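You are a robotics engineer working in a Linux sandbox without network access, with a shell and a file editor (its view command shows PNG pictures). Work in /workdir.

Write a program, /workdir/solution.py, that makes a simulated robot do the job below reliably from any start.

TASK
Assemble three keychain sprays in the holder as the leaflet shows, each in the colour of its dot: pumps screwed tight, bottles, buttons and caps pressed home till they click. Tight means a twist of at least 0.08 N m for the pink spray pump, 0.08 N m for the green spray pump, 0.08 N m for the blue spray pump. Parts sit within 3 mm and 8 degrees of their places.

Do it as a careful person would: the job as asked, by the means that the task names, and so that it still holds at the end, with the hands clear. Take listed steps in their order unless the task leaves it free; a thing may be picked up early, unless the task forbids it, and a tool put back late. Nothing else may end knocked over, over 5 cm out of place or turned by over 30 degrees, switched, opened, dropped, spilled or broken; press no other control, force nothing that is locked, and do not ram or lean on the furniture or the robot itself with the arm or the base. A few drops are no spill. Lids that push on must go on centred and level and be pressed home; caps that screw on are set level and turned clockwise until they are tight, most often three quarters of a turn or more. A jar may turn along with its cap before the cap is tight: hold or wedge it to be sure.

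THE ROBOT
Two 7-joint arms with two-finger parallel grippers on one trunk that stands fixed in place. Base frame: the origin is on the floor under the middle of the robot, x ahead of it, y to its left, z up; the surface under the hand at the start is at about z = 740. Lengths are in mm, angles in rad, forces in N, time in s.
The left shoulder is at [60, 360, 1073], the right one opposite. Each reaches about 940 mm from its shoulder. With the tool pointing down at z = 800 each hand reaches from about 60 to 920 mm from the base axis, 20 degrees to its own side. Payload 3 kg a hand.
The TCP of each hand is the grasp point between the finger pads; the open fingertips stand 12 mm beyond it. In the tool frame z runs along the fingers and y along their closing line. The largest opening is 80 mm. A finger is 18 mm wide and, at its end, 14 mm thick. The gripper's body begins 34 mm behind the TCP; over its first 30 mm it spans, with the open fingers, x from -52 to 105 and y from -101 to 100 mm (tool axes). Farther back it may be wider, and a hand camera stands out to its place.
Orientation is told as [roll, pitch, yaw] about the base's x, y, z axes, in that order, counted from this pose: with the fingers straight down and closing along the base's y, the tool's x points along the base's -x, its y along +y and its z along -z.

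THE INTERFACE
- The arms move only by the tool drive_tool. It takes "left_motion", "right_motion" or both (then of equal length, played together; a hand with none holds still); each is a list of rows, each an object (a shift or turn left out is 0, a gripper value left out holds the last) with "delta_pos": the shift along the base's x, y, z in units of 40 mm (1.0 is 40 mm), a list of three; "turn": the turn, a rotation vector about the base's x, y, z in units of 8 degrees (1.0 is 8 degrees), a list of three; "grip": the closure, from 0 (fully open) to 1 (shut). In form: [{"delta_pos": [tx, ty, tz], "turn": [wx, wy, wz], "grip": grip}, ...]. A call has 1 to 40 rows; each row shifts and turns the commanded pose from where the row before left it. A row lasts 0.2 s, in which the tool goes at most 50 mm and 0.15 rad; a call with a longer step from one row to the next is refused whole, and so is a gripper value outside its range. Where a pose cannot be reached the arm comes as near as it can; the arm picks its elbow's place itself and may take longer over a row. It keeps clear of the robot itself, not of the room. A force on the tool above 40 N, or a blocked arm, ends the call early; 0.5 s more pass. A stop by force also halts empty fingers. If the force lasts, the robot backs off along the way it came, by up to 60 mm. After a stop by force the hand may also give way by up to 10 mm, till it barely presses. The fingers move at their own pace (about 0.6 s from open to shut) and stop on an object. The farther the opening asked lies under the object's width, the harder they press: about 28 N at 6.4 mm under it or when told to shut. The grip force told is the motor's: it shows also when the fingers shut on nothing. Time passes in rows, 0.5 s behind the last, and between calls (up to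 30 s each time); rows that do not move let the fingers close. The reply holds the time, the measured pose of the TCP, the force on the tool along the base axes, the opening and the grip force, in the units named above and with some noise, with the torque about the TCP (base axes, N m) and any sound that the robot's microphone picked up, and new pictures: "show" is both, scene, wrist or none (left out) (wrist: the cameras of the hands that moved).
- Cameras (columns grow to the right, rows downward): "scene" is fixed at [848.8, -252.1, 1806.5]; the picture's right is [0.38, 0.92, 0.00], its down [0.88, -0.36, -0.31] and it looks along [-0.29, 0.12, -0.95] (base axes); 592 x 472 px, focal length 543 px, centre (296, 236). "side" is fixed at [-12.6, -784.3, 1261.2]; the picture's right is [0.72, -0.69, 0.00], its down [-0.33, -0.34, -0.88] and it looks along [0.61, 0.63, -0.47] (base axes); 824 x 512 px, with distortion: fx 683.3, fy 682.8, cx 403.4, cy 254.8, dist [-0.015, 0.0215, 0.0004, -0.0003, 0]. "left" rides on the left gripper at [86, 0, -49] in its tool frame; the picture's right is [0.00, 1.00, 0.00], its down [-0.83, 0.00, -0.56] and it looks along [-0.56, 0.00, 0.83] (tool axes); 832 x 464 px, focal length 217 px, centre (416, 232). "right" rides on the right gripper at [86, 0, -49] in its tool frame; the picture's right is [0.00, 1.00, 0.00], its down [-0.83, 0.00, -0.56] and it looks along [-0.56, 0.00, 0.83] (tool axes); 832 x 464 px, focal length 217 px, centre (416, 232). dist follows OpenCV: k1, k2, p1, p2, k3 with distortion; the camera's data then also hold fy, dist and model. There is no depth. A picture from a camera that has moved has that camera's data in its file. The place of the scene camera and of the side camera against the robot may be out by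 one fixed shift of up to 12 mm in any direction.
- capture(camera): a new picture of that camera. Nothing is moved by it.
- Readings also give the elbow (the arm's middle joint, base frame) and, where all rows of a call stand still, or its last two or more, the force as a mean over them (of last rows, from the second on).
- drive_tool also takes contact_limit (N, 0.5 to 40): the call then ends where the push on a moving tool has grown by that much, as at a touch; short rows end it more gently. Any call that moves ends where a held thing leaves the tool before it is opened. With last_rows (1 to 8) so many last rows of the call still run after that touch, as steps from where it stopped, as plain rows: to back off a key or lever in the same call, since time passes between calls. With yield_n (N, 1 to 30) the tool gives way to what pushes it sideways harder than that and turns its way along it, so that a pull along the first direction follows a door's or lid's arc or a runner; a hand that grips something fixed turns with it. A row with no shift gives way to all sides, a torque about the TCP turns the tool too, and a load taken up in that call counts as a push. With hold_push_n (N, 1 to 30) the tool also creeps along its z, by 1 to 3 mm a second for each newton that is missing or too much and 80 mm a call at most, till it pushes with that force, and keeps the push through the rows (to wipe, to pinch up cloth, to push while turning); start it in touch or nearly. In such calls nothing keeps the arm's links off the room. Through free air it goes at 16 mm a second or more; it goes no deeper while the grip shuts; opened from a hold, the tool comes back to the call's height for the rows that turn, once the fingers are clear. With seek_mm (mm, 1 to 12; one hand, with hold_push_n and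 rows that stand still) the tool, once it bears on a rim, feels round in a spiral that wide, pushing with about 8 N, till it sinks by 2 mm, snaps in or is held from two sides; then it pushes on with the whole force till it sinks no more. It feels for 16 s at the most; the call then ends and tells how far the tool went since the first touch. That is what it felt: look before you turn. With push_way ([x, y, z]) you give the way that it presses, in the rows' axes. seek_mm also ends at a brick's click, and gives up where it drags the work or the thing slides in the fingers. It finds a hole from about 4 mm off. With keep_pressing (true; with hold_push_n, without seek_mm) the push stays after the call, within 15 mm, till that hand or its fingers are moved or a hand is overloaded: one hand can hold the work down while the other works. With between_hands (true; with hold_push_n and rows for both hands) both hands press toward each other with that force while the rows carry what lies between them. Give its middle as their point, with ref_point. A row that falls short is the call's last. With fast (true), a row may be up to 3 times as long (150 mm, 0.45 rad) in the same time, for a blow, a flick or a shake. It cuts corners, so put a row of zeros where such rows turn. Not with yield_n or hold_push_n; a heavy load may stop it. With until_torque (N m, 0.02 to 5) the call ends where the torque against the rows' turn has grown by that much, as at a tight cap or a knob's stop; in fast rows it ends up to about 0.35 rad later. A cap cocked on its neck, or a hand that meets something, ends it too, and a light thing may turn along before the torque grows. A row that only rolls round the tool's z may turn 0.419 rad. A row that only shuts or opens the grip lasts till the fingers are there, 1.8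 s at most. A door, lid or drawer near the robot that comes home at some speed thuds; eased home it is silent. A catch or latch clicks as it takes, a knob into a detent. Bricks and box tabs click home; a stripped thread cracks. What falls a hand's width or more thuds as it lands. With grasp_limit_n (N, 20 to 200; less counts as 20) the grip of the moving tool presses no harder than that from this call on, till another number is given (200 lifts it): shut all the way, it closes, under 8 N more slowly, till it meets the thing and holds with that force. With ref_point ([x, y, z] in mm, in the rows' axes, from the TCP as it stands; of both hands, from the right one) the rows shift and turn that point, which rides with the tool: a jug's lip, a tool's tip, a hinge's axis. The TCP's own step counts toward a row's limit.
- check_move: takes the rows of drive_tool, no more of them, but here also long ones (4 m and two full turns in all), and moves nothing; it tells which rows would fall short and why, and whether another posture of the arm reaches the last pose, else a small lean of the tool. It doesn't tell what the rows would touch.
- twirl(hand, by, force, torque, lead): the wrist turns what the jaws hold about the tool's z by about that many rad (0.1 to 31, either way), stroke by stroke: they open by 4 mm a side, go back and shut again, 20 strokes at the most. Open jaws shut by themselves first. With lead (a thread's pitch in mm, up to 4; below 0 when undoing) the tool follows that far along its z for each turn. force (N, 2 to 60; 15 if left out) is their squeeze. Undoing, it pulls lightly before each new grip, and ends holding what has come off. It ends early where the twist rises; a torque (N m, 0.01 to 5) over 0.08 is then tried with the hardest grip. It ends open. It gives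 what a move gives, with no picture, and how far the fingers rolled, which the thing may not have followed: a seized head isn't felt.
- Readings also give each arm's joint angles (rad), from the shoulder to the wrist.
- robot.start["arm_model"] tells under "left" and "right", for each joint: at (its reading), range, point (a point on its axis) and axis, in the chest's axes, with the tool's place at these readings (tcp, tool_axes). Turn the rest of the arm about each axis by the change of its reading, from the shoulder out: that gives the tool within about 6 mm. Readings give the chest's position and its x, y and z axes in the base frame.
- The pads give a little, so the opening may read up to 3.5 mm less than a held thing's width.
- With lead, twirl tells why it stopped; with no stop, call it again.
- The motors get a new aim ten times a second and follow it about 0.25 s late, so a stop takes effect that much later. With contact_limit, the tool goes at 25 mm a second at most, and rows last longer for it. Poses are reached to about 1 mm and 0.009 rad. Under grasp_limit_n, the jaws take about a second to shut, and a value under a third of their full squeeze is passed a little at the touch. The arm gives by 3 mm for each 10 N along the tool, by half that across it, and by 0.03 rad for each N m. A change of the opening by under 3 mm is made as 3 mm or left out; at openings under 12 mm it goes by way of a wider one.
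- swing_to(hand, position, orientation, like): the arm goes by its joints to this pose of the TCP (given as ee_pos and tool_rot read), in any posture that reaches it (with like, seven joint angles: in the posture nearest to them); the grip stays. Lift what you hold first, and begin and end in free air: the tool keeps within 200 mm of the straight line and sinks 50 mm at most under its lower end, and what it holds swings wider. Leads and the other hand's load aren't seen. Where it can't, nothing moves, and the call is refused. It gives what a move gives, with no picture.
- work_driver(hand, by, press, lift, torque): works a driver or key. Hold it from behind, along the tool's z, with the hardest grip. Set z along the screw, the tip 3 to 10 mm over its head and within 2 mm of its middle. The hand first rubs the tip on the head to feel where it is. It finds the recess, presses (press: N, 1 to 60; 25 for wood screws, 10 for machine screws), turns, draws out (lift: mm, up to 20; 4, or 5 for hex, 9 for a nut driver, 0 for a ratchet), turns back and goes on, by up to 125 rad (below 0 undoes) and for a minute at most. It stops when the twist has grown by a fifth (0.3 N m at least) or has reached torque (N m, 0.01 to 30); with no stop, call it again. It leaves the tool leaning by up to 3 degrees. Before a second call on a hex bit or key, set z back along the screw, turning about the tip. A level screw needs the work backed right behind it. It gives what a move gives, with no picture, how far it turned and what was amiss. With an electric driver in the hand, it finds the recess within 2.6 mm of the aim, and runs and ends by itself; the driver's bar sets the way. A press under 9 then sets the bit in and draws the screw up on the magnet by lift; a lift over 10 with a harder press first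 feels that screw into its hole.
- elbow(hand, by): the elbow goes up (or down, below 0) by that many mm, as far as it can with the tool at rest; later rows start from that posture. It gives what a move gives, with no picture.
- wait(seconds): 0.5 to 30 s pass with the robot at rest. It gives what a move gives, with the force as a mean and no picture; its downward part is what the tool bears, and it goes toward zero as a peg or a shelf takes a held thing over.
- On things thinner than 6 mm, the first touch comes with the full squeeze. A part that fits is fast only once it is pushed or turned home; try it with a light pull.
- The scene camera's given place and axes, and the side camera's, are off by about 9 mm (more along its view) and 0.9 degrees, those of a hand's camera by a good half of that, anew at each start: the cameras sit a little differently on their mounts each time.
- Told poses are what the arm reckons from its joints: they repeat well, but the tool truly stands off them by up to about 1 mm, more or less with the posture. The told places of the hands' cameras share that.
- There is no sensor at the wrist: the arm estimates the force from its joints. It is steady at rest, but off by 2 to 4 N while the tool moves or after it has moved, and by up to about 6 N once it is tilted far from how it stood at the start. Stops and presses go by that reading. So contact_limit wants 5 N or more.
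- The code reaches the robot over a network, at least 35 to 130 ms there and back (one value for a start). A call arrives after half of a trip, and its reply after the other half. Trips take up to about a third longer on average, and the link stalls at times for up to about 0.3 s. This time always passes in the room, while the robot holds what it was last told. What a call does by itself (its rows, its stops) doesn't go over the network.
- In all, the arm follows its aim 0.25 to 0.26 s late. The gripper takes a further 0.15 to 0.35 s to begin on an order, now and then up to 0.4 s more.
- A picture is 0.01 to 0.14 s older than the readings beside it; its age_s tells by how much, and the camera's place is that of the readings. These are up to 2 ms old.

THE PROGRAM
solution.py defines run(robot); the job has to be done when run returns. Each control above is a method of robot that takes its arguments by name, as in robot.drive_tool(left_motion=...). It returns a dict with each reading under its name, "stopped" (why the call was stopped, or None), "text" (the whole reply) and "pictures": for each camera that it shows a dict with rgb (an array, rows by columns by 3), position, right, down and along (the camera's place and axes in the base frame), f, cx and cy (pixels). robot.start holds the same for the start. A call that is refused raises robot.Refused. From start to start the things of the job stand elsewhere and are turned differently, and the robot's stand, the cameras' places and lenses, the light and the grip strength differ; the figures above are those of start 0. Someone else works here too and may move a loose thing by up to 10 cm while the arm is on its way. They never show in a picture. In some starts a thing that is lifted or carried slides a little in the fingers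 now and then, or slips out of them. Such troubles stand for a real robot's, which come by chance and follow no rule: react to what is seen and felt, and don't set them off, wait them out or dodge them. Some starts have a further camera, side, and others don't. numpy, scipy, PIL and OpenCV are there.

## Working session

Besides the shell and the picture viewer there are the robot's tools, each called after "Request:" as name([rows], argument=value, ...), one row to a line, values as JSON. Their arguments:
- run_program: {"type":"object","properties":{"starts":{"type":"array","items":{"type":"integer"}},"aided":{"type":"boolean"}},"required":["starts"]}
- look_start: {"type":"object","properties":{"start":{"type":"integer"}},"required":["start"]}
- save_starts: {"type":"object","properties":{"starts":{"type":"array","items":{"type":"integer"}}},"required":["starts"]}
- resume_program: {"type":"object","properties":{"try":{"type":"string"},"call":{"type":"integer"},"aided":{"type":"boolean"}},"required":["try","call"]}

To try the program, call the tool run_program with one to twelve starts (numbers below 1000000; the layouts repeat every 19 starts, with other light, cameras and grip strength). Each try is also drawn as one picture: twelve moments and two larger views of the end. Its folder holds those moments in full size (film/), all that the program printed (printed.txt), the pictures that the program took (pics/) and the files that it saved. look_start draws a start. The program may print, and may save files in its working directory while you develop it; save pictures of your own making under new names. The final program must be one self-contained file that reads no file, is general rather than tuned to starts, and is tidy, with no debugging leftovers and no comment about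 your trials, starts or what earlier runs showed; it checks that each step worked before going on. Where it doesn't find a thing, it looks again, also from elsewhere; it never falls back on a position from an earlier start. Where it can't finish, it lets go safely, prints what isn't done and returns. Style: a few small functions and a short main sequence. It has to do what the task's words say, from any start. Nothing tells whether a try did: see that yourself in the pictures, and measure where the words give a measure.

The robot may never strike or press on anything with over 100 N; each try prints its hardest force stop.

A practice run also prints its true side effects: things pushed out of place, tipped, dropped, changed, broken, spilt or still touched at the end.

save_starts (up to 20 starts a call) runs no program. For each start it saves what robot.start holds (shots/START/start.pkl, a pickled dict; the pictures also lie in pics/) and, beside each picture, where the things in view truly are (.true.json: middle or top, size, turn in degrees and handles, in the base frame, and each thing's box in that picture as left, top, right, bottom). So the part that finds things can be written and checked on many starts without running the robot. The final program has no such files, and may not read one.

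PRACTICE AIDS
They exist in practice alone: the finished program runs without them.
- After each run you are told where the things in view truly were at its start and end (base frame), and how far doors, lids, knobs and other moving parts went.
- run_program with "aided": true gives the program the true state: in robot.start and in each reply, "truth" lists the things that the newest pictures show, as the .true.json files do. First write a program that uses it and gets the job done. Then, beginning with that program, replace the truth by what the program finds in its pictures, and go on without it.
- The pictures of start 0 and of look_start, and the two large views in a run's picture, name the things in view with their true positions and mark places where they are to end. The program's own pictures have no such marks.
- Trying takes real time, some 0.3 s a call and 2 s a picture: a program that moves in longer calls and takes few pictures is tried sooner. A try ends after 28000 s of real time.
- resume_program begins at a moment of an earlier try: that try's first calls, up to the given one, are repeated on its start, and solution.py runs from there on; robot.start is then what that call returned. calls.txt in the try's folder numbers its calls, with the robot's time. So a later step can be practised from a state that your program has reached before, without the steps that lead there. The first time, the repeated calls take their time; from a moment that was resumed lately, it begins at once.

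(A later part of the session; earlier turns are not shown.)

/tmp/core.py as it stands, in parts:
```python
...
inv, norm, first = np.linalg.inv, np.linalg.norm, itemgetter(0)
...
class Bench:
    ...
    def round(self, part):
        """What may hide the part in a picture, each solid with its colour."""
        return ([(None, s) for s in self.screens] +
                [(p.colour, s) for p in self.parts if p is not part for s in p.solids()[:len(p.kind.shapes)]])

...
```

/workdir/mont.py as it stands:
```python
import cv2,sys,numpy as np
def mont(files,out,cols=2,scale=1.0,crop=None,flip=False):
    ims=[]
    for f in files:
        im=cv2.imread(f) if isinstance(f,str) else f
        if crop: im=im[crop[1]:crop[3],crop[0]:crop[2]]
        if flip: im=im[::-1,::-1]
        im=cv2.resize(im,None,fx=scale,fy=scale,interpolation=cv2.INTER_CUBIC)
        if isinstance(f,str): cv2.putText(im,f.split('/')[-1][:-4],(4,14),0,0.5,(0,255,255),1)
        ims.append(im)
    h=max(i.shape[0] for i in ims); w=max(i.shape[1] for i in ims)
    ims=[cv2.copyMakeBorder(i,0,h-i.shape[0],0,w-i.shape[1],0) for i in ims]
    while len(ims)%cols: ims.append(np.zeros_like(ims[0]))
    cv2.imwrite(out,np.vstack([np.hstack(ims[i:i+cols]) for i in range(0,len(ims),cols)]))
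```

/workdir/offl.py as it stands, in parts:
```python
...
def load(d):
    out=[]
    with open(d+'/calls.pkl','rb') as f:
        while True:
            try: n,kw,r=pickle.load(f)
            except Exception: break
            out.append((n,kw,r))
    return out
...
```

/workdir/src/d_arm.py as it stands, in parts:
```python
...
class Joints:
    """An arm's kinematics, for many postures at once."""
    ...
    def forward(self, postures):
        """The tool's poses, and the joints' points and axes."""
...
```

```bash
cd /workdir; grep -v '^         ' runs/012_start26/events.txt | grep -v 'stopped: the force on the tool changed' | cut -c1-150 | head -130
```

```text
  26     42 survey 
  32     60 inspect pink pump right share 0.77 err [-0.2 -0.8 -0.3] tilt 90/90 
  41     76 take pink pump right move cost 2.0 w 1.8 
  45     81       stopped: stopped in row 6 (right hand): the force on the tool changed by as muc
  45     83 lower pink pump over 0.0 F [0.1 -0.2 3.0] 
  47     86 set_down right 
  52     98 inspect pink bumper left share 0.82 err [-1.0 0.3 -0.3] tilt 0/0 
  52     98 orient pink bumper True views 2  err [-1.0 0.3 -0.3] tilt 0/0 
  60    109 take pink bumper left fit cost 3.8 w 38.5 
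  62    111 measure_hold pink bumper left share 0.69 d(tool) [4.2 1.6 -2.9] [-0.0 0.5 0.0] err [1.5 0.1 0.7] tilt 0/0 
  65    113       stopped: stopped in row 5 (left hand): the force on the tool changed by as much
  65    114 lower pink bumper over 7.6 F [0.5 -1.2 1.5] 
  66    114       stopped: stopped in row 3 (left hand): it sank and bears again, or is held from
  66    118 feel_in True [1.4 0.9 0.4] 
  66    118 press_home True F [0.3 0.4 1.9] z 786.6 
  69    120 fit_part DONE pink bumper err [0.0 -0.7 -0.3] tilt 0/0 
  75    130 inspect green bumper left share 0.81 err [-0.8 0.1 -0.3] tilt 0/0 
  75    130 orient green bumper True views 2  err [-0.8 0.1 -0.3] tilt 0/0 
  84    142 take green bumper left fit cost 0.2 w 39.0 
  86    143 measure_hold green bumper left share 0.70 d(tool) [3.9 -0.6 -1.2] [0.0 -0.8 -0.0] err [-0.9 -1.0 -0.4] tilt 0/0 
  89    146       stopped: stopped in row 8 (left hand): the force on the tool changed by as much
  89    148 lower green bumper over -0.2 F [0.6 -0.2 0.7] 
  89    148 feel_in True [0.1 -0.5 -0.2] 
  89    148 press_home True F [0.6 -0.2 0.7] z 781.6 
  92    150 fit_part DONE green bumper err [-0.9 0.3 -0.3] tilt 0/0 
  97    158 inspect blue bumper left share 0.82 err [-0.9 0.1 -0.3] tilt 0/0 
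  97    158 orient blue bumper True views 2  err [-0.9 0.1 -0.3] tilt 0/0 
 105    168 take blue bumper left fit cost 0.2 w 38.7 
 107    171 measure_hold blue bumper left share 0.69 d(tool) [4.1 -0.4 -1.1] [-0.0 0.3 -0.0] err [-1.2 -0.2 -1.4] tilt 0/0 
 110    173       stopped: stopped in row 7 (left hand): the force on the tool changed by as much
 110    175 lower blue bumper over -0.4 F [1.2 -0.5 0.7] 
 110    175 feel_in True [-0.2 0.6 -0.4] 
 110    175 press_home True F [1.2 -0.5 0.7] z 782.9 
 113    178 fit_part DONE blue bumper err [-0.7 -0.7 -0.3] tilt 0/0 
 118    185 inspect pink bottle left share 0.59 err [0.1 0.0 -0.9] tilt 89/90 
 127    202 take pink bottle left pass cost 3.7 w 35.1 
 128    202 TROUBLE the left arm refused: it found no way there; nothing moved
 132    207       stopped: stopped in row 6 (left hand): the force on the tool changed by as much
 132    209 lower pink bottle over 1.1 F [0.7 0.8 0.6] 
 134    211 set_down left 
 162    256 survey 
 167    270 inspect pink bottle left share 0.45 err [-0.8 -0.1 -1.5] tilt 88/90 
 175    283 take pink bottle left pass cost 2.3 w 33.0 
 180    292 measure_hold pink bottle left share 0.26 d(tool) [0.4 0.2 0.4] [0.0 -0.3 -0.0] err [-0.5 -0.8 -3.3] tilt 45/48 
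 187    303 hand_over pink bottle to right w 32.5 
 189    305 measure_hold pink bottle right share 0.46 d(tool) [1.9 1.1 -2.7] [0.1 1.0 0.0] err [1.3 -0.5 -2.8] tilt 0/2 
 192    308       stopped: stopped in row 7 (right hand): the force on the tool changed by as muc
 192    310 lower pink bottle over 0.6 F [2.0 -2.6 1.2] 
 192    310 feel_in True [0.5 -0.1 0.6] 
 193    310        heard: snap
 193    312 press_home True F [1.3 -4.2 15.2] z 808.6 
 196    315 fit_part DONE pink bottle err [0.0 -0.7 -0.3] tilt 0/0 
 202    327 TROUBLE the green bottle is not where it was
 229    371 survey 
 234    388 TROUBLE the green bottle is not where it was
 260    430 survey 
 265    443 TROUBLE the green bottle is not where it was
 291    486 survey 
 296    500 inspect green bottle left share 0.37 err [-0.6 -0.7 -1.0] tilt 88/90 
 305    513 take green bottle left pass cost 2.4 w 33.0 
 312    523 measure_hold green bottle left share 0.27 d(tool) [0.9 -0.5 0.4] [-0.0 -1.0 -0.0] err [0.1 -0.5 -2.4] tilt 45/48 
 319    535 hand_over green bottle to right w 32.5 
 321    537 measure_hold green bottle right share 0.41 d(tool) [1.5 0.5 -3.2] [-0.1 3.8 0.0] err [-0.4 1.0 -0.2] tilt 0/1 
 324    540       stopped: stopped in row 8 (right hand): the force on the tool changed by as muc
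 324    542 lower green bottle over 1.4 F [0.2 1.2 2.6] 
 324    542 feel_in True [0.4 -0.1 1.4] 
 325    542        heard: snap
 325    542       stopped: stopped in row 7 (right hand): the force on the tool changed by as muc
 325    544 press_home True F [0.3 1.0 3.4] z 811.0 
 328    546 fit_part DONE green bottle err [-0.9 0.3 -0.3] tilt 0/0 
 334    557 inspect blue bottle left share 0.40 err [-0.8 -1.5 -0.3] tilt 90/90 
 342    567 take blue bottle left pass cost 2.5 w 32.2 
 346    573 measure_hold blue bottle left share 0.21 d(tool) [-1.5 -0.3 0.2] [0.0 -1.2 -0.0] err [0.5 -1.3 0.7] tilt 45/45 
 353    584 hand_over blue bottle to right w 32.2 
 355    588 measure_hold blue bottle right share 0.64 d(tool) [2.9 0.8 -3.6] [0.2 6.1 0.0] err [-0.9 0.2 0.7] tilt 0/1 
 358    590       stopped: stopped in row 7 (right hand): the force on the tool changed by as muc
 358    593 lower blue bottle over 2.8 F [-0.2 -0.9 2.7] 
 358    593 feel_in True [-0.2 0.5 2.8] 
 359    593        heard: snap
 359    593       stopped: stopped in row 7 (right hand): the force on the tool changed by as muc
 359    595 press_home True F [0.4 0.7 2.3] z 812.7 
 362    597 fit_part DONE blue bottle err [-0.7 0.3 -0.3] tilt 0/0 
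 368    607 inspect pink collar left share 0.78 err [-1.3 0.1 0.1] tilt 0/0 yaw -179/-180.0 
 376    616 take pink collar left fit cost 0.4 w 25.2 
 378    617 measure_hold pink collar left share 0.56 d(tool) [0.7 0.8 -0.5] [0.0 0.5 0.6] err [-1.0 -0.7 -0.2] tilt 0/1 yaw -180/-180.0 
 381    620       stopped: stopped in row 8 (left hand): the force on the tool changed by as much
 381    622 lower pink collar over -0.3 F [0.7 0.2 1.4] 
 381    622 feel_in True [0.6 -0.2 -0.3] 
 381    622 press_home True F [0.7 0.2 1.4] z 838.4 
 384    625 fit_part DONE pink collar err [-0.5 -1.7 -0.3] tilt 0/0 yaw -180/-180.0 
 390    635 inspect green collar left share 0.78 err [-1.3 0.4 0.0] tilt 0/0 yaw -179/-180.0 
 398    644 take green collar left fit cost 0.4 w 25.0 
 401    648 measure_hold green collar left share 0.57 d(tool) [1.3 -0.5 -1.3] [0.0 0.6 -0.1] err [-0.2 -0.2 -0.8] tilt 0/0 yaw -180/-180.0 
 404    650       stopped: stopped in row 8 (left hand): the force on the tool changed by as much
 404    652 lower green collar over -0.4 F [0.2 -1.0 1.4] 
 404    652 feel_in True [0.4 -0.4 -0.4] 
 404    652 press_home True F [0.2 -1.0 1.4] z 837.8 
 407    655 fit_part DONE green collar err [-0.4 -0.7 -0.3] tilt 0/0 yaw -180/-179.0 
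 412    663 inspect blue collar left share 0.76 err [-1.3 -0.0 0.3] tilt 0/0 yaw -179/-180.0 
 420    672 take blue collar left fit cost 0.4 w 25.2 
 422    674 measure_hold blue collar left share 0.69 d(tool) [0.8 -0.0 -0.4] [-0.0 0.4 0.8] err [-1.7 -0.2 -0.5] tilt 0/0 yaw -180/-180.0 
 425    677       stopped: stopped in row 8 (left hand): the force on the tool changed by as much
 425    679 lower blue collar over -0.6 F [-0.2 -0.1 1.5] 
 425    679 feel_in True [0.3 -0.0 -0.6] 
 425    679 press_home True F [-0.2 -0.1 1.5] z 838.0 
 428    682 fit_part DONE blue collar err [-1.2 -0.7 -0.3] tilt 0/0 yaw -180/-180.0 
 434    693 inspect pink pump right share 0.67 err [0.1 0.2 -0.3] tilt 90/90 
 442    706 take pink pump right pass cost 2.2 w 1.3 
 448    716 measure_hold pink pump right share 0.62 d(tool) [0.4 0.3 -0.8] [-0.0 -0.0 0.0] err [-0.1 -1.2 -0.7] tilt 45/46 
 455    727 hand_over pink pump to left w 23.4 
 457    729 measure_hold pink pump left share 0.60 d(tool) [4.1 0.1 -1.3] [-0.0 0.2 -0.0] err [0.3 0.0 -1.9] tilt 0/1 
 460    734       stopped: stopped in row 6 (left hand): the force on the tool changed by as much
 460    736 lower pink pump over 3.8 F [-1.1 -0.5 0.7] 
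 460    736 feel_in True [0.3 0.2 3.8] 
 460    736 press_home True F [-1.1 -0.5 0.7] z 851.5 
 461    736       stopped: the twist at the wrist rose to the torque asked for
 461    786 screw_tight True [0.2 -0.5 -1.5] 
 463    787 fit_part DONE pink pump err [0.0 0.3 0.7] tilt 0/0 
 471    801 inspect green pump right share 0.69 err [0.6 0.8 -0.3] tilt 90/90 
 481    818 take green pump right pass cost 5.8 w 1.6 
 483    820 TROUBLE the right arm refused: it found no way there; nothing moved
 487    827 lower green pump over 0.2 F [-1.5 0.2 4.9] 
 489    830 set_down right 
 517    874 survey 
 522    883 inspect green pump right share 0.68 err [1.3 3.8 -0.3] tilt 90/90 
 530    897 take green pump right pass cost 2.2 w 1.3 
 536    907 measure_hold green pump right share 0.53 d(tool) [-1.5 -0.0 -0.3] [-0.0 1.0 0.0] err [-0.2 -0.5 -0.9] tilt 45/45 
 543    919 hand_over green pump to left w 23.4 
 545    921 measure_hold green pump left share 0.61 d(tool) [3.4 0.0 -2.6] [-0.0 -0.7 0.0] err [0.2 0.0 -0.3] tilt 0/0 
 548    926       stopped: stopped in row 6 (left hand): the force on the tool changed by as much
```

```bash
cd /workdir; cat > ev.sh <<'EOF'
#!/bin/sh
# ev.sh run from to
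grep -v '^         ' runs/$1/events.txt | grep -v 'stopped: stopped in row.*force on the tool changed' | grep -v -E 'press_home True|feel_in True| survey $' | awk -v a=${2:-0} -v b=${3:-99999} '$1>=a && $1<=b' | sed 's/  */ /g' | cut -c1-140
EOF
chmod +x ev.sh; ./ev.sh 012_start26 549 | grep -v -E 'hand_over|measure_hold.*pump'; echo; ./ev.sh 012_start31 | grep -B2 -A1 TROUBLE | head -70
```

```text
 549 928 stopped: the twist at the wrist rose to the torque asked for
 549 977 screw_tight True [-0.4 -0.5 1.2] 
 551 978 fit_part DONE green pump err [-0.9 0.3 0.7] tilt 0/0 
 559 993 inspect blue pump right share 0.85 err [-2.3 0.5 -0.3] tilt 90/90 
 567 1007 take blue pump right move cost 3.0 w 29.1 
 572 1018 lower blue pump over -0.4 F [0.8 0.0 2.3] 
 574 1020 set_down right 
 579 1027 inspect blue pump right share 0.74 err [-0.9 -0.5 0.7] tilt 90/87 
 585 1035 TROUBLE the fingers missed the blue pump
 619 1092 inspect blue pump right share 0.70 err [0.0 -0.2 -0.3] tilt 90/90 
 627 1104 take blue pump right pass cost 3.8 w 1.3 
 645 1134 lower blue pump over 5.1 F [-0.1 -0.5 1.7] 
 646 1134 stopped: the twist at the wrist rose to the torque asked for
 646 1185 screw_tight True [-0.1 -0.2 -0.0] 
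 648 1186 fit_part DONE blue pump err [-0.7 0.3 -0.3] tilt 0/0 
 655 1199 inspect pink button right share 0.70 err [0.0 -0.2 0.2] tilt 0/0 yaw 0/48.0 
 655 1199 orient pink button True views 2 0.71 err [-0.0 -0.2 0.2] tilt 0/0 yaw -37/48.0 
 663 1208 take pink button right fit cost 0.2 w 12.2 
 665 1212 measure_hold pink button right share 0.51 d(tool) [0.5 0.1 -1.4] [0.0 0.3 -0.0] err [-1.0 0.1 -0.5] tilt 0/0 yaw -180/-94.0 
 668 1214 heard: snap
 668 1216 lower pink button over -0.1 F [0.1 0.3 1.0] 
 671 1218 fit_part DONE pink button err [-1.0 0.3 -0.3] tilt 0/0 yaw -180/-94.0 
 678 1229 inspect green button right share 0.65 err [-0.2 0.2 0.2] tilt 0/0 yaw 0/-119.0 
 682 1239 orient green button True views 3 0.74 err [-1.0 0.7 0.2] tilt 0/0 yaw 159/-119.0 
 690 1248 take green button right fit cost 0.2 w 12.2 
 692 1250 measure_hold green button right share 0.50 d(tool) [0.8 0.0 -1.7] [-0.0 -0.0 0.0] err [-1.7 0.5 -0.3] tilt 0/0 yaw 180/-98.0 
 695 1252 heard: snap
 695 1254 lower green button over -0.0 F [1.1 -0.1 2.2] 
 698 1257 fit_part DONE green button err [-0.9 0.3 -0.3] tilt 0/0 yaw -180/-98.0 
 704 1268 inspect blue button right share 0.66 
 704 1268 orient blue button True views 2 -0.8 
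 712 1279 take blue button right pass cost 3.7 w 11.7 
 713 1279 stopped: stopped (right hand): the force on the tool passed its limit at 40 N (
 713 1283 TROUBLE the right arm was stopped on its way
 718 1294 lower blue button over -0.0 F [0.2 0.1 1.3] 
 720 1296 set_down right 
 752 1347 inspect blue button right share 0.62 
 758 1364 orient blue button False views 5 0.35 
 766 1376 take blue button right move cost 0.9 w 12.2 
 770 1382 lower blue button over -0.4 F [1.5 1.0 5.8] 
 772 1384 set_down right 
 777 1390 inspect blue button right share 0.69 
 777 1390 orient blue button True views 2 0.67 
 785 1399 take blue button right fit cost 0.2 w 12.2 
 787 1404 measure_hold blue button right share 0.42 d(tool) [0.1 0.6 -0.8] [-0.0 -0.6 0.0] 
 790 1406 heard: snap
 790 1408 lower blue button over -0.1 F [0.2 0.3 0.4] 
 793 1410 fit_part DONE blue button 
 800 1421 inspect pink cap right share 0.64 err [-0.7 0.6 -0.3] tilt 0/0 
 800 1421 orient pink cap True views 2 0.67 err [-0.7 0.6 -0.3] tilt 0/0 
 808 1430 take pink cap right fit cost 1.9 w 21.3 
 810 1432 measure_hold pink cap right share 0.60 d(tool) [-0.4 0.3 -0.3] [-0.0 0.6 -0.0] err [-0.7 -0.4 -1.0] tilt 0/0 
 813 1437 lower pink cap over -0.1 F [0.8 0.4 2.0] 
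 815 1440 press_home False F [0.5 0.2 3.5] z 868.7 
 817 1441 measure_hold pink cap right share 0.61 d(tool) [-0.1 0.0 -0.5] [-0.0 0.1 0.0] err [-0.7 -0.6 -0.8] tilt 0/0 
 820 1446 lower pink cap over -0.0 F [-0.2 -0.3 3.6] 
 822 1449 press_home False F [0.1 0.3 2.8] z 868.7 
 824 1450 measure_hold pink cap right share 0.61 d(tool) [-0.3 0.3 0.1] [-0.0 0.7 -0.0] err [-0.6 -0.3 -1.7] tilt 0/0 
 827 1456 lower pink cap over 0.1 F [-0.7 0.1 2.6] 
 829 1458 press_home False F [-0.3 0.8 2.5] z 868.9 
 830 1460 TROUBLE the pink cap does not go on
 835 1468 lower pink cap over -0.7 F [0.4 0.6 2.0] 
 837 1470 set_down right 
 868 1518 inspect pink cap right share 0.63 err [-1.0 -0.2 -0.3] tilt 0/0 
 868 1518 orient pink cap True views 2 0.67 err [-1.0 -0.2 -0.3] tilt 0/0 
 876 1528 take pink cap right fit cost 0.2 w 21.3 
 879 1531 measure_hold pink cap right share 0.56 d(tool) [-0.2 -0.4 -0.1] [0.0 0.5 0.0] err [-1.8 -0.8 -1.1] tilt 0/0 
 882 1536 lower pink cap over 0.1 F [0.2 -0.4 3.3] 
 884 1539 press_home False F [-0.3 -0.9 3.4] z 869.7 
 886 1541 measure_hold pink cap right share 0.58 d(tool) [-0.2 -0.3 0.0] [0.0 0.5 0.0] err [-1.1 -0.1 -1.5] tilt 0/0 
 889 1546 lower pink cap over -0.1 F [-1.2 0.4 2.5] 
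 891 1548 press_home False F [-0.5 -0.1 2.6] z 869.3 
 893 1550 measure_hold pink cap right share 0.60 d(tool) [-0.1 -0.2 0.0] [0.0 0.4 0.0] err [-1.5 0.1 -0.8] tilt 0/0 
 896 1555 lower pink cap over -0.3 F [1.1 0.3 2.6] 
 898 1558 press_home False F [0.6 0.3 1.9] z 869.2 
 899 1559 TROUBLE the pink cap does not go on
 904 1567 lower pink cap over -0.6 F [0.3 -0.3 1.2] 
 906 1569 set_down right 
 937 1620 inspect pink cap right share 0.63 err [-0.8 -0.2 -0.3] tilt 0/0 
 937 1620 orient pink cap True views 2 0.67 err [-0.8 -0.2 -0.3] tilt 0/0 
 945 1630 take pink cap right fit cost 0.2 w 21.3 
 948 1633 measure_hold pink cap right share 0.58 d(tool) [-0.5 0.0 -0.7] [0.0 0.4 0.0] err [-1.0 -0.1 -0.4] tilt 0/0 
 951 1638 lower pink cap over 0.1 F [1.2 0.1 2.9] 
 953 1641 press_home False F [1.0 0.3 3.2] z 869.2 
 955 1643 measure_hold pink cap right share 0.60 d(tool) [-0.3 0.1 -0.7] [0.0 0.2 0.0] err [-1.4 0.1 -0.3] tilt 0/0 
 958 1648 lower pink cap over -0.1 F [0.7 0.4 2.9] 
 960 1650 press_home False F [0.0 0.6 2.7] z 869.1 
 962 1652 measure_hold pink cap right share 0.60 d(tool) [-0.1 -0.2 -0.2] [0.0 0.4 0.0] err [-1.8 -0.0 -1.4] tilt 0/0 
 965 1657 lower pink cap over 0.1 F [0.7 -0.7 2.9] 
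 967 1660 press_home False F [0.0 -1.3 2.4] z 869.3 
 968 1661 TROUBLE the pink cap does not go on
 973 1670 lower pink cap over -0.6 F [-0.5 0.0 2.4] 
 975 1672 set_down right 

 54 101 orient pink bumper True views 2 err [-0.4 0.3 -1.5] tilt 17/15 
 62 110 stopped: stopped in row 4 (left hand): the held thing left the tool; the comman
 62 111 TROUBLE the pink bumper slipped out of the hand
 95 174 inspect pink bumper left share 0.71 err [-0.3 0.7 -0.9] tilt 15/14 
--
 208 343 take green bottle left pass cost 2.4 w 31.7 
 212 349 measure_hold green bottle left share 0.09 d(tool) [-0.2 -0.3 -5.8] [-0.0 0.8 -0.0] err [-0.4 9.1 10.3] tilt 45/65 
 214 351 TROUBLE the right hand met something
 220 363 lower green bottle over 19.4 F [-1.7 -0.4 0.2] 
--
 393 618 fit_part DONE blue collar err [-0.7 1.5 -0.5] tilt 0/0 yaw -180/-180.0 
 401 632 inspect pink pump right share 0.67 err [-0.2 0.5 -3.1] tilt 90/89 
 407 643 TROUBLE the right hand met something
 443 700 inspect pink pump right share 0.73 err [0.8 4.1 0.5] tilt 90/89 
--
 480 806 inspect green pump left share 0.69 err [-1.2 2.2 -0.5] tilt 90/90 
 489 816 take green pump left pass cost 3.7 w 1.4 
 491 818 TROUBLE the left arm refused: it found no way there; nothing moved
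 495 824 lower green pump over -0.0 F [-1.2 -1.1 -1.6] 
--
 727 1310 lower pink button over -0.5 F [-0.1 1.7 1.2] 
 729 1312 set_down right 
 729 1312 TROUBLE the pink button could not be brought upright
 761 1364 inspect pink button right share 0.69 err [0.6 1.6 0.0] tilt 90/90 yaw -13/76.0 
--
 869 1558 lower pink button over 5.4 F [-0.7 -1.7 -0.7] 
 870 1575 feel_in False [0.8 -0.4 5.0] 
 871 1577 TROUBLE the pink button does not go on
 875 1582 lower pink button over -0.4 F [-2.1 -1.4 2.6] 
--
 993 1765 orient green button True views 2 -0.76 err [-0.1 1.5 0.0] tilt 180/180 yaw -99/167.0 
1001 1776 take green button left pass cost 3.7 w 11.2 
1003 1777 TROUBLE the left arm refused: it found no way there; nothing moved
1007 1784 lower green button over 0.1 F [0.2 -1.5 -0.1] 
--
1046 1848 orient green button True views 4 -0.87 err [-1.0 0.2 0.0] tilt 180/180 yaw -100/165.0 
1054 1858 take green button left pass cost 3.7 w 11.2 
1056 1860 TROUBLE the left arm refused: it found no way there; nothing moved
1060 1865 lower green button over 0.2 F [-0.3 -0.5 0.6] 
--
1096 1927 orient green button True views 3 -0.74 err [-0.1 0.4 0.0] tilt 180/180 yaw -101/165.0 
1104 1937 take green button left pass cost 3.7 w 11.2 
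1106 1939 TROUBLE the left arm refused: it found no way there; nothing moved
1110 1944 lower green button over 0.1 F [-1.9 -1.4 0.0] 
--
1146 2010 orient green button True views 3 -0.74 err [0.3 1.4 0.0] tilt 180/180 yaw -102/164.0 
1154 2021 take green button left pass cost 3.7 w 11.2 
1156 2023 TROUBLE the left arm refused: it found no way there; nothing moved
1160 2029 lower green button over -0.1 F [-2.0 0.5 3.3] 
```

```bash
cd /workdir; for s in 20 23 31; do echo == $s; ./ev.sh 012_start$s | grep measure_hold | awk '{ $2=""; $3=""; print }' | sed 's/share//; s/d(tool)//' | cut -c1-110; done; echo; ./ev.sh 012_start20 | grep -B3 -A1 -E 'slipped|met some'; ./ev.sh 012_start20 | grep -E 'collar' | grep -E 'DONE|lower'
```

```text
== 20
147   pink bumper left  0.72  [3.4 -0.6 -2.1] [-0.0 0.4 0.0] err [0.2 -0.1 0.1] tilt 0/0
168   green bumper left  0.70  [2.6 0.1 -2.9] [0.0 -0.7 0.0] err [0.8 0.6 0.1] tilt 0/1
191   blue bumper right  0.71  [1.8 -0.2 -3.3] [-0.0 -0.7 -0.0] err [-0.7 0.8 0.6] tilt 0/0
217   pink bottle left  0.24  [2.2 0.6 -3.9] [0.0 -4.5 0.1] err [0.7 1.6 4.9] tilt 45/52
273   pink bottle left  0.28  [0.1 0.7 -2.8] [0.0 1.9 0.0] err [-0.3 0.0 0.2] tilt 45/46
282   pink bottle right  0.52  [2.9 -0.2 -1.8] [-0.0 6.0 0.0] err [0.0 -0.8 0.1] tilt 0/0
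307   green bottle left  0.20  [0.8 -0.0 -1.4] [0.0 0.3 -0.0] err [0.6 -1.2 0.9] tilt 45/45
316   green bottle right  0.53  [2.4 -0.1 -3.8] [-0.1 4.3 0.0] err [-0.6 0.7 1.4] tilt 0/0
564   blue bottle left  0.30  [-2.1 0.2 0.6] [0.0 -0.9 0.0] err [1.0 -0.6 -0.7] tilt 45/46
573   blue bottle right  0.52  [2.8 -0.7 -4.1] [0.2 5.0 -0.0] err [0.5 0.4 0.2] tilt 0/0
596   pink collar left  0.65  [0.8 -0.7 -0.6] [-0.0 0.6 2.4] err [-0.3 0.8 -1.0] tilt 0/0 yaw 180/-178.0
618   green collar left  0.41  [-0.3 -0.1 -1.1] [0.0 -0.2 -0.2] err [-2.1 -6.6 -0.0] tilt 0/1 yaw 180/147.0
641   blue collar left  0.64  [0.3 -0.6 -0.1] [-0.0 0.1 1.8] err [-0.9 0.5 -1.2] tilt 0/1 yaw -180/-178.0
== 23
119   pink bumper left  0.71  [4.4 -0.3 -7.8] [0.0 0.4 -0.0] err [-0.3 1.1 4.5] tilt 0/1
140   green bumper left  0.70  [2.2 0.4 -2.8] [-0.0 1.0 0.0] err [-0.9 -0.6 0.0] tilt 0/1
162   blue bumper left  0.66  [2.4 -1.1 -3.8] [0.0 1.7 -0.0] err [-0.8 -0.5 0.6] tilt 0/1
234   pink bottle left  0.38  [0.8 0.3 2.4] [-0.0 0.2 -0.0] err [-1.1 -3.5 -2.3] tilt 45/46
== 31
105   pink bumper left  0.67  [3.1 0.4 -2.4] [0.0 0.4 0.0] err [-0.3 0.3 -2.0] tilt 0/1
129   green bumper left  0.71  [3.6 0.2 -2.7] [0.0 -0.5 0.0] err [-1.1 -0.3 -0.6] tilt 0/0
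151   blue bumper right  0.71  [3.4 0.4 -3.3] [0.0 -0.3 -0.0] err [-0.5 -1.4 -0.6] tilt 0/0
177   pink bottle left  0.28  [-1.1 -0.0 3.4] [0.0 -0.4 0.0] err [0.4 -2.5 -3.2] tilt 45/46
186   pink bottle right  0.57  [2.4 0.4 -3.5] [0.0 5.0 0.0] err [0.9 0.7 0.1] tilt 0/1
212   green bottle left  0.09  [-0.2 -0.3 -5.8] [-0.0 0.8 -0.0] err [-0.4 9.1 10.3] tilt 45/65
269   green bottle left  0.36  [-2.9 -0.3 2.1] [-0.0 -1.0 -0.0] err [0.2 -1.3 -1.8] tilt 45/46
278   green bottle right  0.57  [2.0 0.7 -4.0] [0.2 5.1 -0.0] err [-0.3 1.5 -0.6] tilt 0/1
285   green bottle right  0.59  [1.8 0.9 -3.2] [0.2 4.8 -0.0] err [-0.6 1.0 -0.6] tilt 0/2
311   blue bottle left  0.22  [-0.8 -0.7 0.9] [-0.0 3.1 -0.1] err [-0.9 -2.7 -2.5] tilt 45/43
320   blue bottle right  0.53  [-0.0 1.0 -6.3] [0.0 8.6 0.0] err [-0.5 2.4 1.1] tilt 0/1
343   pink collar left  0.54  [1.6 -0.1 -1.2] [-0.0 0.3 1.1] err [-1.6 -0.5 -1.1] tilt 0/0 yaw -180/179.0
365   green collar left  0.64  [0.9 1.2 -0.2] [-0.0 -0.5 -1.4] err [0.5 -0.1 -1.6] tilt 0/0 yaw -180/178.0
387   blue collar left  0.58  [0.3 0.4 -0.5] [0.0 0.5 0.3] err [-0.2 0.6 -1.6] tilt 0/0 yaw -180/-179.0
458   pink pump right  0.64  [-2.1 0.2 -0.5] [-0.0 0.8 0.0] err [-0.9 0.4 0.8] tilt 45/44
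467   pink pump left  0.56  [5.1 0.1 -5.3] [0.0 -0.7 -0.0] err [-1.4 -1.4 0.7] tilt 0/2
544   green pump left  0.61  [-3.6 0.0 -0.3] [0.0 0.8 -0.0] err [0.4 0.4 -1.0] tilt 45/44
553   green pump right  0.55  [2.6 0.4 -5.0] [0.0 -0.4 -0.0] err [1.3 0.2 -1.3] tilt 0/1
583   blue pump right  0.55  [-1.2 0.2 -1.9] [0.0 -3.7 0.0] err [-0.2 -2.3 1.9] tilt 45/51
592   blue pump left  0.60  [4.0 -0.1 -3.7] [-0.0 -1.2 0.0] err [-0.6 0.6 -0.7] tilt 0/2
801   pink button right  0.36  [-1.1 0.6 2.3] [0.0 0.1 -0.0] err [-0.7 -0.6 -4.1] tilt 45/44 yaw -90/119.0
854   pink button left  0.46  [-1.6 0.7 -1.1] [-0.0 -0.4 0.0] err [-2.5 -0.6 -0.8] tilt 0/0 yaw -180/-81.0
860   pink button left  0.45  [-0.9 0.7 -1.4] [-0.0 -0.3 0.0] err [-2.3 -0.2 -1.3] tilt 0/1 yaw 180/-82.0
866   pink button left  0.44  [-1.5 0.7 -1.2] [-0.0 -0.4 0.0] err [-2.1 -0.6 -0.8] tilt 0/1 yaw 180/-82.0
922   pink button left  0.45  [0.0 0.6 -0.9] [-0.0 -0.4 -0.0] err [-0.2 0.1 -0.6] tilt 0/0 yaw -180/-95.0
949   green button right  0.37  [1.6 0.2 -2.7] [0.0 -0.3 0.0] err [-0.5 0.2 -1.6] tilt 82/97 yaw -91/179.0

 47 84 set_down left 
 53 98 inspect pink button right share 0.75 err [-0.3 -0.5 0.8] tilt 0/0 yaw -0/-46.0 
 61 109 stopped: stopped in row 4 (right hand): the held thing left the tool; the comma
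 61 110 TROUBLE the pink button slipped out of the hand
 96 174 inspect blue button right share 0.76 
--
 204 339 inspect pink bottle left share 0.65 err [-0.2 0.1 -1.4] tilt 90/90 
 212 354 take pink bottle left pass cost 4.7 w 31.9 
 217 362 measure_hold pink bottle left share 0.24 d(tool) [2.2 0.6 -3.9] [0.0 -4.5 0.1] err [0.7 1.6 4.9] tilt 45/52 
 219 365 TROUBLE the right hand met something
 225 377 lower pink bottle over 6.2 F [0.2 -1.1 0.4] 
 599 1018 lower pink collar over -1.8 F [-1.1 -0.4 7.0] 
 602 1021 fit_part DONE pink collar err [-0.1 0.8 0.3] tilt 0/0 yaw 180/-173.0 
 621 1046 lower green collar over -0.2 F [0.1 -1.7 3.9] 
 624 1048 fit_part DONE green collar err [-2.2 -6.2 0.3] tilt 0/0 yaw 180/147.0 
 644 1076 lower blue collar over -1.4 F [-0.1 -0.8 2.3] 
 647 1079 fit_part DONE blue collar err [-0.2 -0.2 0.3] tilt 0/0 yaw 180/-179.0 
```

View /workdir/runs/012_start26/film.png

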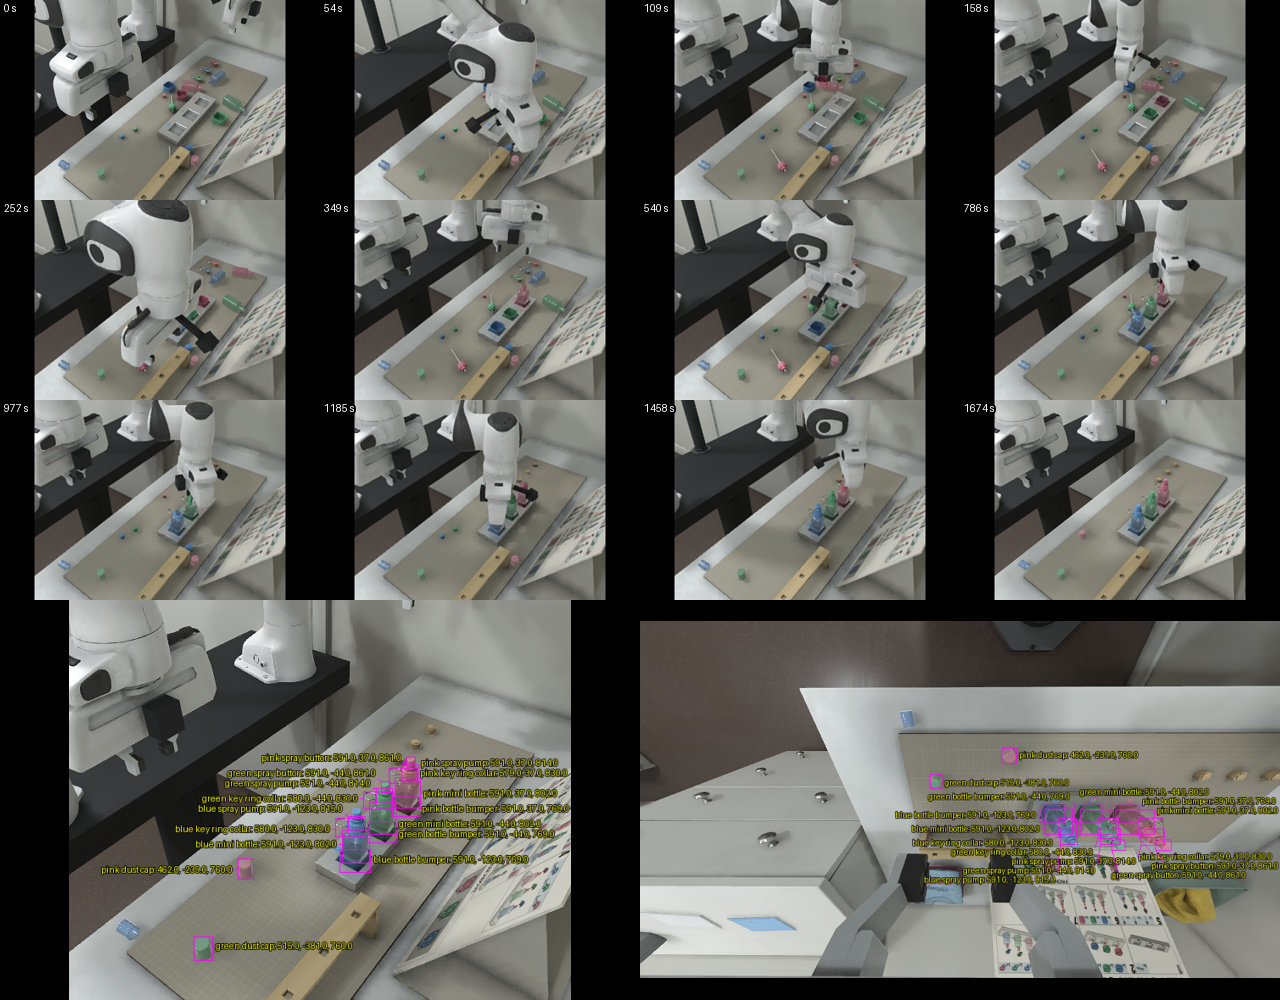

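```bash
cd /workdir; cat > t11.py <<'EOF'
from offl import *
rows=[]
for d in sorted(glob.glob(sys.argv[1])):
    C=load(d); st=C[0][2]; J={h:Joints(st,h) for h in ('left','right')}; R=dict(st); seen=set()
    for i,(n,kw,r) in enumerate(C):
        if n=='swing_to':
            h=kw['hand']; q0=np.array(R[h+'_joint angles']); q1=np.array(kw['like'])
            P=J[h].forward(np.linspace(q0,q1,60))[0][:,:3,3]; a,b=P[0],P[-1]; u=(b-a)/(norm(b-a)+1e-9)
            t=np.clip((P-a)@u,0,norm(b-a)); dev=norm(P-a-t[:,None]*u,axis=1).max(); sink=min(a[2],b[2])-P[:,2].min()
            dq=np.abs(q1-q0).max()
            if 'refused' in r:
                key=tuple(np.round(q1,1))
                if key not in seen: print(d[-2:],i,'REF',h,f'dev {dev:.0f} sink {sink:.0f} dq {dq:.2f}',q0,q1,a.round(),b.round())
                seen.add(key)
            else:
                dt=r['time_s']-R['time_s']; e=np.abs(np.array(r[h+'_joint angles'])-q1).max()
                rows.append((dev,sink,dq,dt,e))
                if r['stopped'] or e>0.1 or sink>45 or dev>190: print(d[-2:],i,'ok ',h,f'dev {dev:.0f} sink {sink:.0f} dq {dq:.2f} dt {dt:.1f} e {e:.2f}',q0,q1,a.round(),b.round(),r['stopped'] and r['text'][:900])
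        R.update({k:v for k,v in r.items() if k!='pictures'})
rows=np.array(rows); print(len(rows),rows.max(0))
EOF
python t11.py 'runs/012*' | cut -c1-1200
```

```text
19 41 REF left dev 17 sink 0 dq 1.69 [ 0.54  0.9  -0.09  1.38  0.09  0.71 -0.2 ] [ 0.8   0.98  0.11  1.23  0.04  0.95 -1.89] [741.  15. 828.] [ 533. -228.  818.]
20 2 ok  left dev 8 sink 0 dq 0.85 dt 2.2 e 0.10 [ 0.24  0.29  0.12  1.65 -0.04  1.2   0.36] [ 0.3  -0.06 -0.01  2.5  -0.    0.7   0.28] [ 668.  145. 1084.] [503. 229. 947.] None
20 254 ok  right dev 18 sink 0 dq 0.82 dt 2.0 e 0.11 [ 0.06  0.32 -0.06  1.93  0.02  0.89 -1.49] [ 0.47  0.09 -0.01  2.26  0.    0.79 -0.68] [ 677. -359.  963.] [ 537. -126.  962.] None
20 663 REF right dev 13 sink 0 dq 3.10 [ 0.33 -0.09 -0.04  2.78 -0.01  0.45  0.79] [ 0.61  0.37 -0.02  2.22  1.51  0.64 -2.31] [ 426. -248.  877.] [510.   0. 867.]
23 4 ok  left dev 22 sink 0 dq 0.60 dt 2.6 e 0.12 [-0.07 -0.23  0.02  2.69  0.01  0.68 -0.07] [ 0.52  0.01  0.01  2.42 -0.    0.72  0.52] [463. 380. 947.] [478. 110. 947.] None
23 183 REF left dev 84 sink 0 dq 2.52 [-0.39  0.01 -0.01  2.97 -0.9  -0.01 -2.05] [ 0.67  0.28 -0.02  2.35  1.62  0.6  -2.38] [380. 419. 829.] [461.  -0. 867.]
23 194 ok  left dev 21 sink 0 dq 0.58 dt 2.6 e 0.12 [-0.1  -0.2  -0.02  2.59 -0.    0.75 -0.13] [ 0.44 -0.02  0.02  2.39  0.    0.78  0.45] [484. 414. 967.] [502. 145. 967.] None
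23 242 REF right dev 18 sink 0 dq 1.55 [ 0.56  0.06 -0.04  2.5   1.43  0.67 -0.72] [ 0.88  0.79 -0.04  1.43  0.04  0.93  0.83] [460. -65. 921.] [541. 185. 866.]
23 243 ok  right dev 7 sink 0 dq 1.43 dt 3.5 e 0.10 [ 0.56  0.06 -0.04  2.5   1.43  0.67 -0.72] [ 0.32 -0.04  0.01  2.82  0.    0.36  0.33] [460. -65. 921.] [ 411. -240.  854.] None
23 261 ok  left dev 21 sink 0 dq 0.85 dt 2.2 e 0.12 [-0.03  0.21 -0.08  2.1   0.02  0.84 -1.61] [ 0.36 -0.09  0.02  2.49  0.    0.75 -0.75] [630. 419. 962.] [488. 187. 962.] None
23 269 REF right dev 30 sink 21 dq 0.71 [ 0.89  0.28 -0.03  1.99  0.01  0.87  1.3 ] [ 1.42  0.72 -0.73  1.49  0.51  1.13  1.73] [449.  99. 963.] [518. 177. 962.]
23 281 ok  left dev 21 sink 0 dq 0.86 dt 2.1 e 0.10 [-0.01  0.2  -0.1   2.1   0.03  0.83 -1.61] [ 0.36 -0.09  0.02  2.49  0.    0.75 -0.75] [630. 418. 964.] [488. 187. 962.] None
23 296 ok  left dev 21 sink 1 dq 4.77 dt 7.4 e 0.11 [ 0.91  0.19 -0.29  2.13  0.07  0.83  1.7 ] [ 0.01  0.11  0.05  2.23 -0.01  0.8  -3.07] [518.  32. 962.] [596. 325. 962.] None
23 319 ok  left dev 21 sink 0 dq 0.85 dt 2.2 e 0.10 [-0.01  0.21 -0.1   2.1   0.03  0.84 -1.61] [ 0.36 -0.09  0.02  2.49  0.    0.75 -0.75] [631. 418. 964.] [488. 187. 962.] None
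23 338 ok  left dev 21 sink 0 dq 0.85 dt 2.2 e 0.10 [-0.01  0.21 -0.09  2.1   0.02  0.84 -1.6 ] [ 0.36 -0.09  0.02  2.49  0.    0.75 -0.75] [630. 418. 962.] [488. 187. 962.] None
23 357 ok  left dev 21 sink 0 dq 0.85 dt 2.0 e 0.10 [-0.01  0.21 -0.1   2.1   0.03  0.84 -1.61] [ 0.36 -0.09  0.02  2.49  0.    0.75 -0.75] [631. 419. 963.] [488. 187. 962.] None
23 372 ok  left dev 21 sink 1 dq 4.77 dt 7.5 e 0.10 [ 0.9   0.19 -0.29  2.13  0.08  0.83  1.7 ] [ 0.01  0.11  0.05  2.23 -0.01  0.8  -3.07] [519.  32. 962.] [596. 325. 962.] None
23 395 ok  left dev 21 sink 0 dq 0.85 dt 2.3 e 0.10 [-0.01  0.21 -0.1   2.1   0.03  0.84 -1.61] [ 0.36 -0.09  0.02  2.49  0.    0.75 -0.75] [631. 419. 964.] [488. 187. 962.] None
26 128 REF left dev 32 sink 1 dq 3.45 [ 0.66  0.4  -0.04  2.16 -0.22  0.86  1.14] [ 0.61  0.37 -0.02  2.22  1.51  0.64 -2.31] [487.  82. 836.] [510.   0. 867.]
26 474 ok  right dev 82 sink 78 dq 3.86 dt 5.9 e 0.02 [ 0.59  0.21  0.03  2.2  -0.01  0.73 -2.17] [ 1.98  0.71 -1.19  2.09  0.18  0.9   1.69] [512. -43. 928.] [472.  18. 927.] None
26 483 REF right dev 110 sink 106 dq 3.96 [ 2.06  0.61 -1.32  2.08  0.09  0.98  1.68] [ 0.53  0.13 -0.03  2.3   1.55  0.87 -2.28] [480.   6. 988.] [510.  -0. 987.]
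26 700 ok  right dev 18 sink 0 dq 0.72 dt 2.4 e 0.14 [ 0.6   0.37 -0.06  1.95  0.02  0.82  1.4 ] [0.28 0.   0.   2.67 0.   0.47 0.98] [589. -42. 929.] [ 462. -243.  877.] None
26 713 ok  right dev 98 sink 44 dq 2.69 dt 3.8 e 0.58 [ 0.28  0.14 -0.05  2.68 -0.92  0.24 -1.43] [ 0.35  0.44 -0.13  2.42  1.77  1.44 -2.85] [ 459. -239.  832.] [470. -80. 867.] time_s: 1282.9
left_ee_pos: [429.8, 329.6, 1019.6]
left_tool_rot: [0.0, -0.006, 0.0]
left_contact_force: [-0.3, -0.7, -0.7]
left_ft_torque: [-0.02, -0.04, 0.22]
left_grip_width: 36.9
left_gripper_force: 0.0
left_joint angles: [-0.091, -0.494, 0.175, 2.702, 0.103, 0.925, 0.0]
left_elbow: [-17.0, 339.0, 1390.0]
right_ee_pos: [380.5, -178.4, 802.2]
right_tool_rot: [0.0, -0.998, 1.986]
right_contact_force: [-1.1, -0.5, 0.4]
right_ft_torque: [0.46, -0.09, -0.05]
right_grip_width: 11.7
right_gripper_force: 26.0
right_joint angles: [0.201, 0.356, -0.042, 2.553, 1.192, 1.086, -2.89]
right_elbow: [244.1, -326.0, 1341.0]
chest position: [0.3, -0.0, 1073.0]
chest axes: [[1.0, 0.0001, -0.0002], [-0.0001, 1.0, 0.0001], [0.0002, -0.0001, 1.0]]
stops so far: 1, the hardest at 40 N
stopped (right hand): the force on the tool passed its limit at 40 N (the readings are from after the stop); the commanded 
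26 877 ok  right dev 2 sink 0 dq 0.14 dt 1.1 e 0.14 [ 0.5   0.13 -0.19  2.67  0.07  0.34  1.11] [ 0.36 -0.   -0.07  2.68 -0.    0.47  1.17] [ 459. -239.  834.] [ 460. -240.  877.] None
26 946 ok  right dev 1 sink 0 dq 0.14 dt 1.1 e 0.12 [ 0.5   0.14 -0.19  2.65  0.09  0.35  1.1 ] [ 0.38  0.01 -0.09  2.66  0.01  0.48  1.16] [ 463. -236.  833.] [ 462. -238.  877.] None
31 441 ok  right dev 63 sink 54 dq 2.28 dt 3.8 e 0.02 [-0.1   0.47  0.01  1.95 -0.01  0.72 -1.14] [-1.01  0.8   1.02  1.9  -0.85  0.95 -3.42] [ 678. -420.  877.] [ 677. -420.  877.] None
31 446 ok  right dev 59 sink 52 dq 3.21 dt 5.0 e 0.02 [-0.98  0.77  0.98  1.9  -0.81  0.93 -3.44] [-0.11  0.39 -0.03  2.07  0.29  0.69 -0.22] [ 678. -419.  877.] [ 645. -423.  877.] None
31 491 REF left dev 31 sink 0 dq 3.99 [ 0.91  0.31 -0.27  2.09 -0.27  0.73  1.62] [ 0.5   0.47 -0.01  2.09  1.54  0.78 -2.37] [550.  29. 927.] [561.  -0. 867.]
31 565 ok  right dev 55 sink 50 dq 3.05 dt 4.8 e 0.01 [ 0.38  0.34 -0.02  2.01  0.01  0.79 -0.34] [-0.6   0.63  1.06  1.97 -0.68  0.95 -3.39] [ 624. -146.  928.] [ 624. -145.  927.] None
31 570 ok  right dev 47 sink 47 dq 3.66 dt 5.7 e 0.05 [-0.59  0.63  1.05  1.97 -0.68  0.95 -3.38] [ 0.34  0.22  0.05  2.18 -0.02  0.74  0.27] [ 624. -146.  927.] [ 577. -151.  927.] None
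31 945 ok  right dev 97 sink 63 dq 2.10 dt 3.7 e 0.03 [ 0.38  0.48 -0.02  1.97 -0.41  0.61 -1.72] [ 0.24  0.55 -0.06  2.16  1.7   1.4  -2.71] [ 664. -159.  877.] [561. -80. 877.] None
31 1003 REF left dev 21 sink 19 dq 3.50 [0.09 0.35 0.04 1.97 0.25 0.98 0.87] [ 0.57  0.47 -0.04  2.13  1.98  1.21 -2.64] [633. 250. 927.] [521. -80. 927.]
31 1078 ok  right dev 10 sink 0 dq 0.48 dt 1.5 e 0.10 [ 0.06 -0.48  0.02  2.69  0.01  0.93  0.07] [ 0.22 -0.01  0.03  2.39  0.    0.76  0.26] [ 430. -331. 1020.] [ 537. -234.  962.] None
35 107 REF right dev 35 sink 24 dq 0.84 [ 0.8   0.47  0.04  1.7  -0.03  0.97  0.85] [ 1.28  0.84 -0.7   1.28  0.54  1.21  1.7 ] [507. 136. 962.] [568. 178. 961.]
1258 [131.34  78.38   4.78  16.7    0.58]
```

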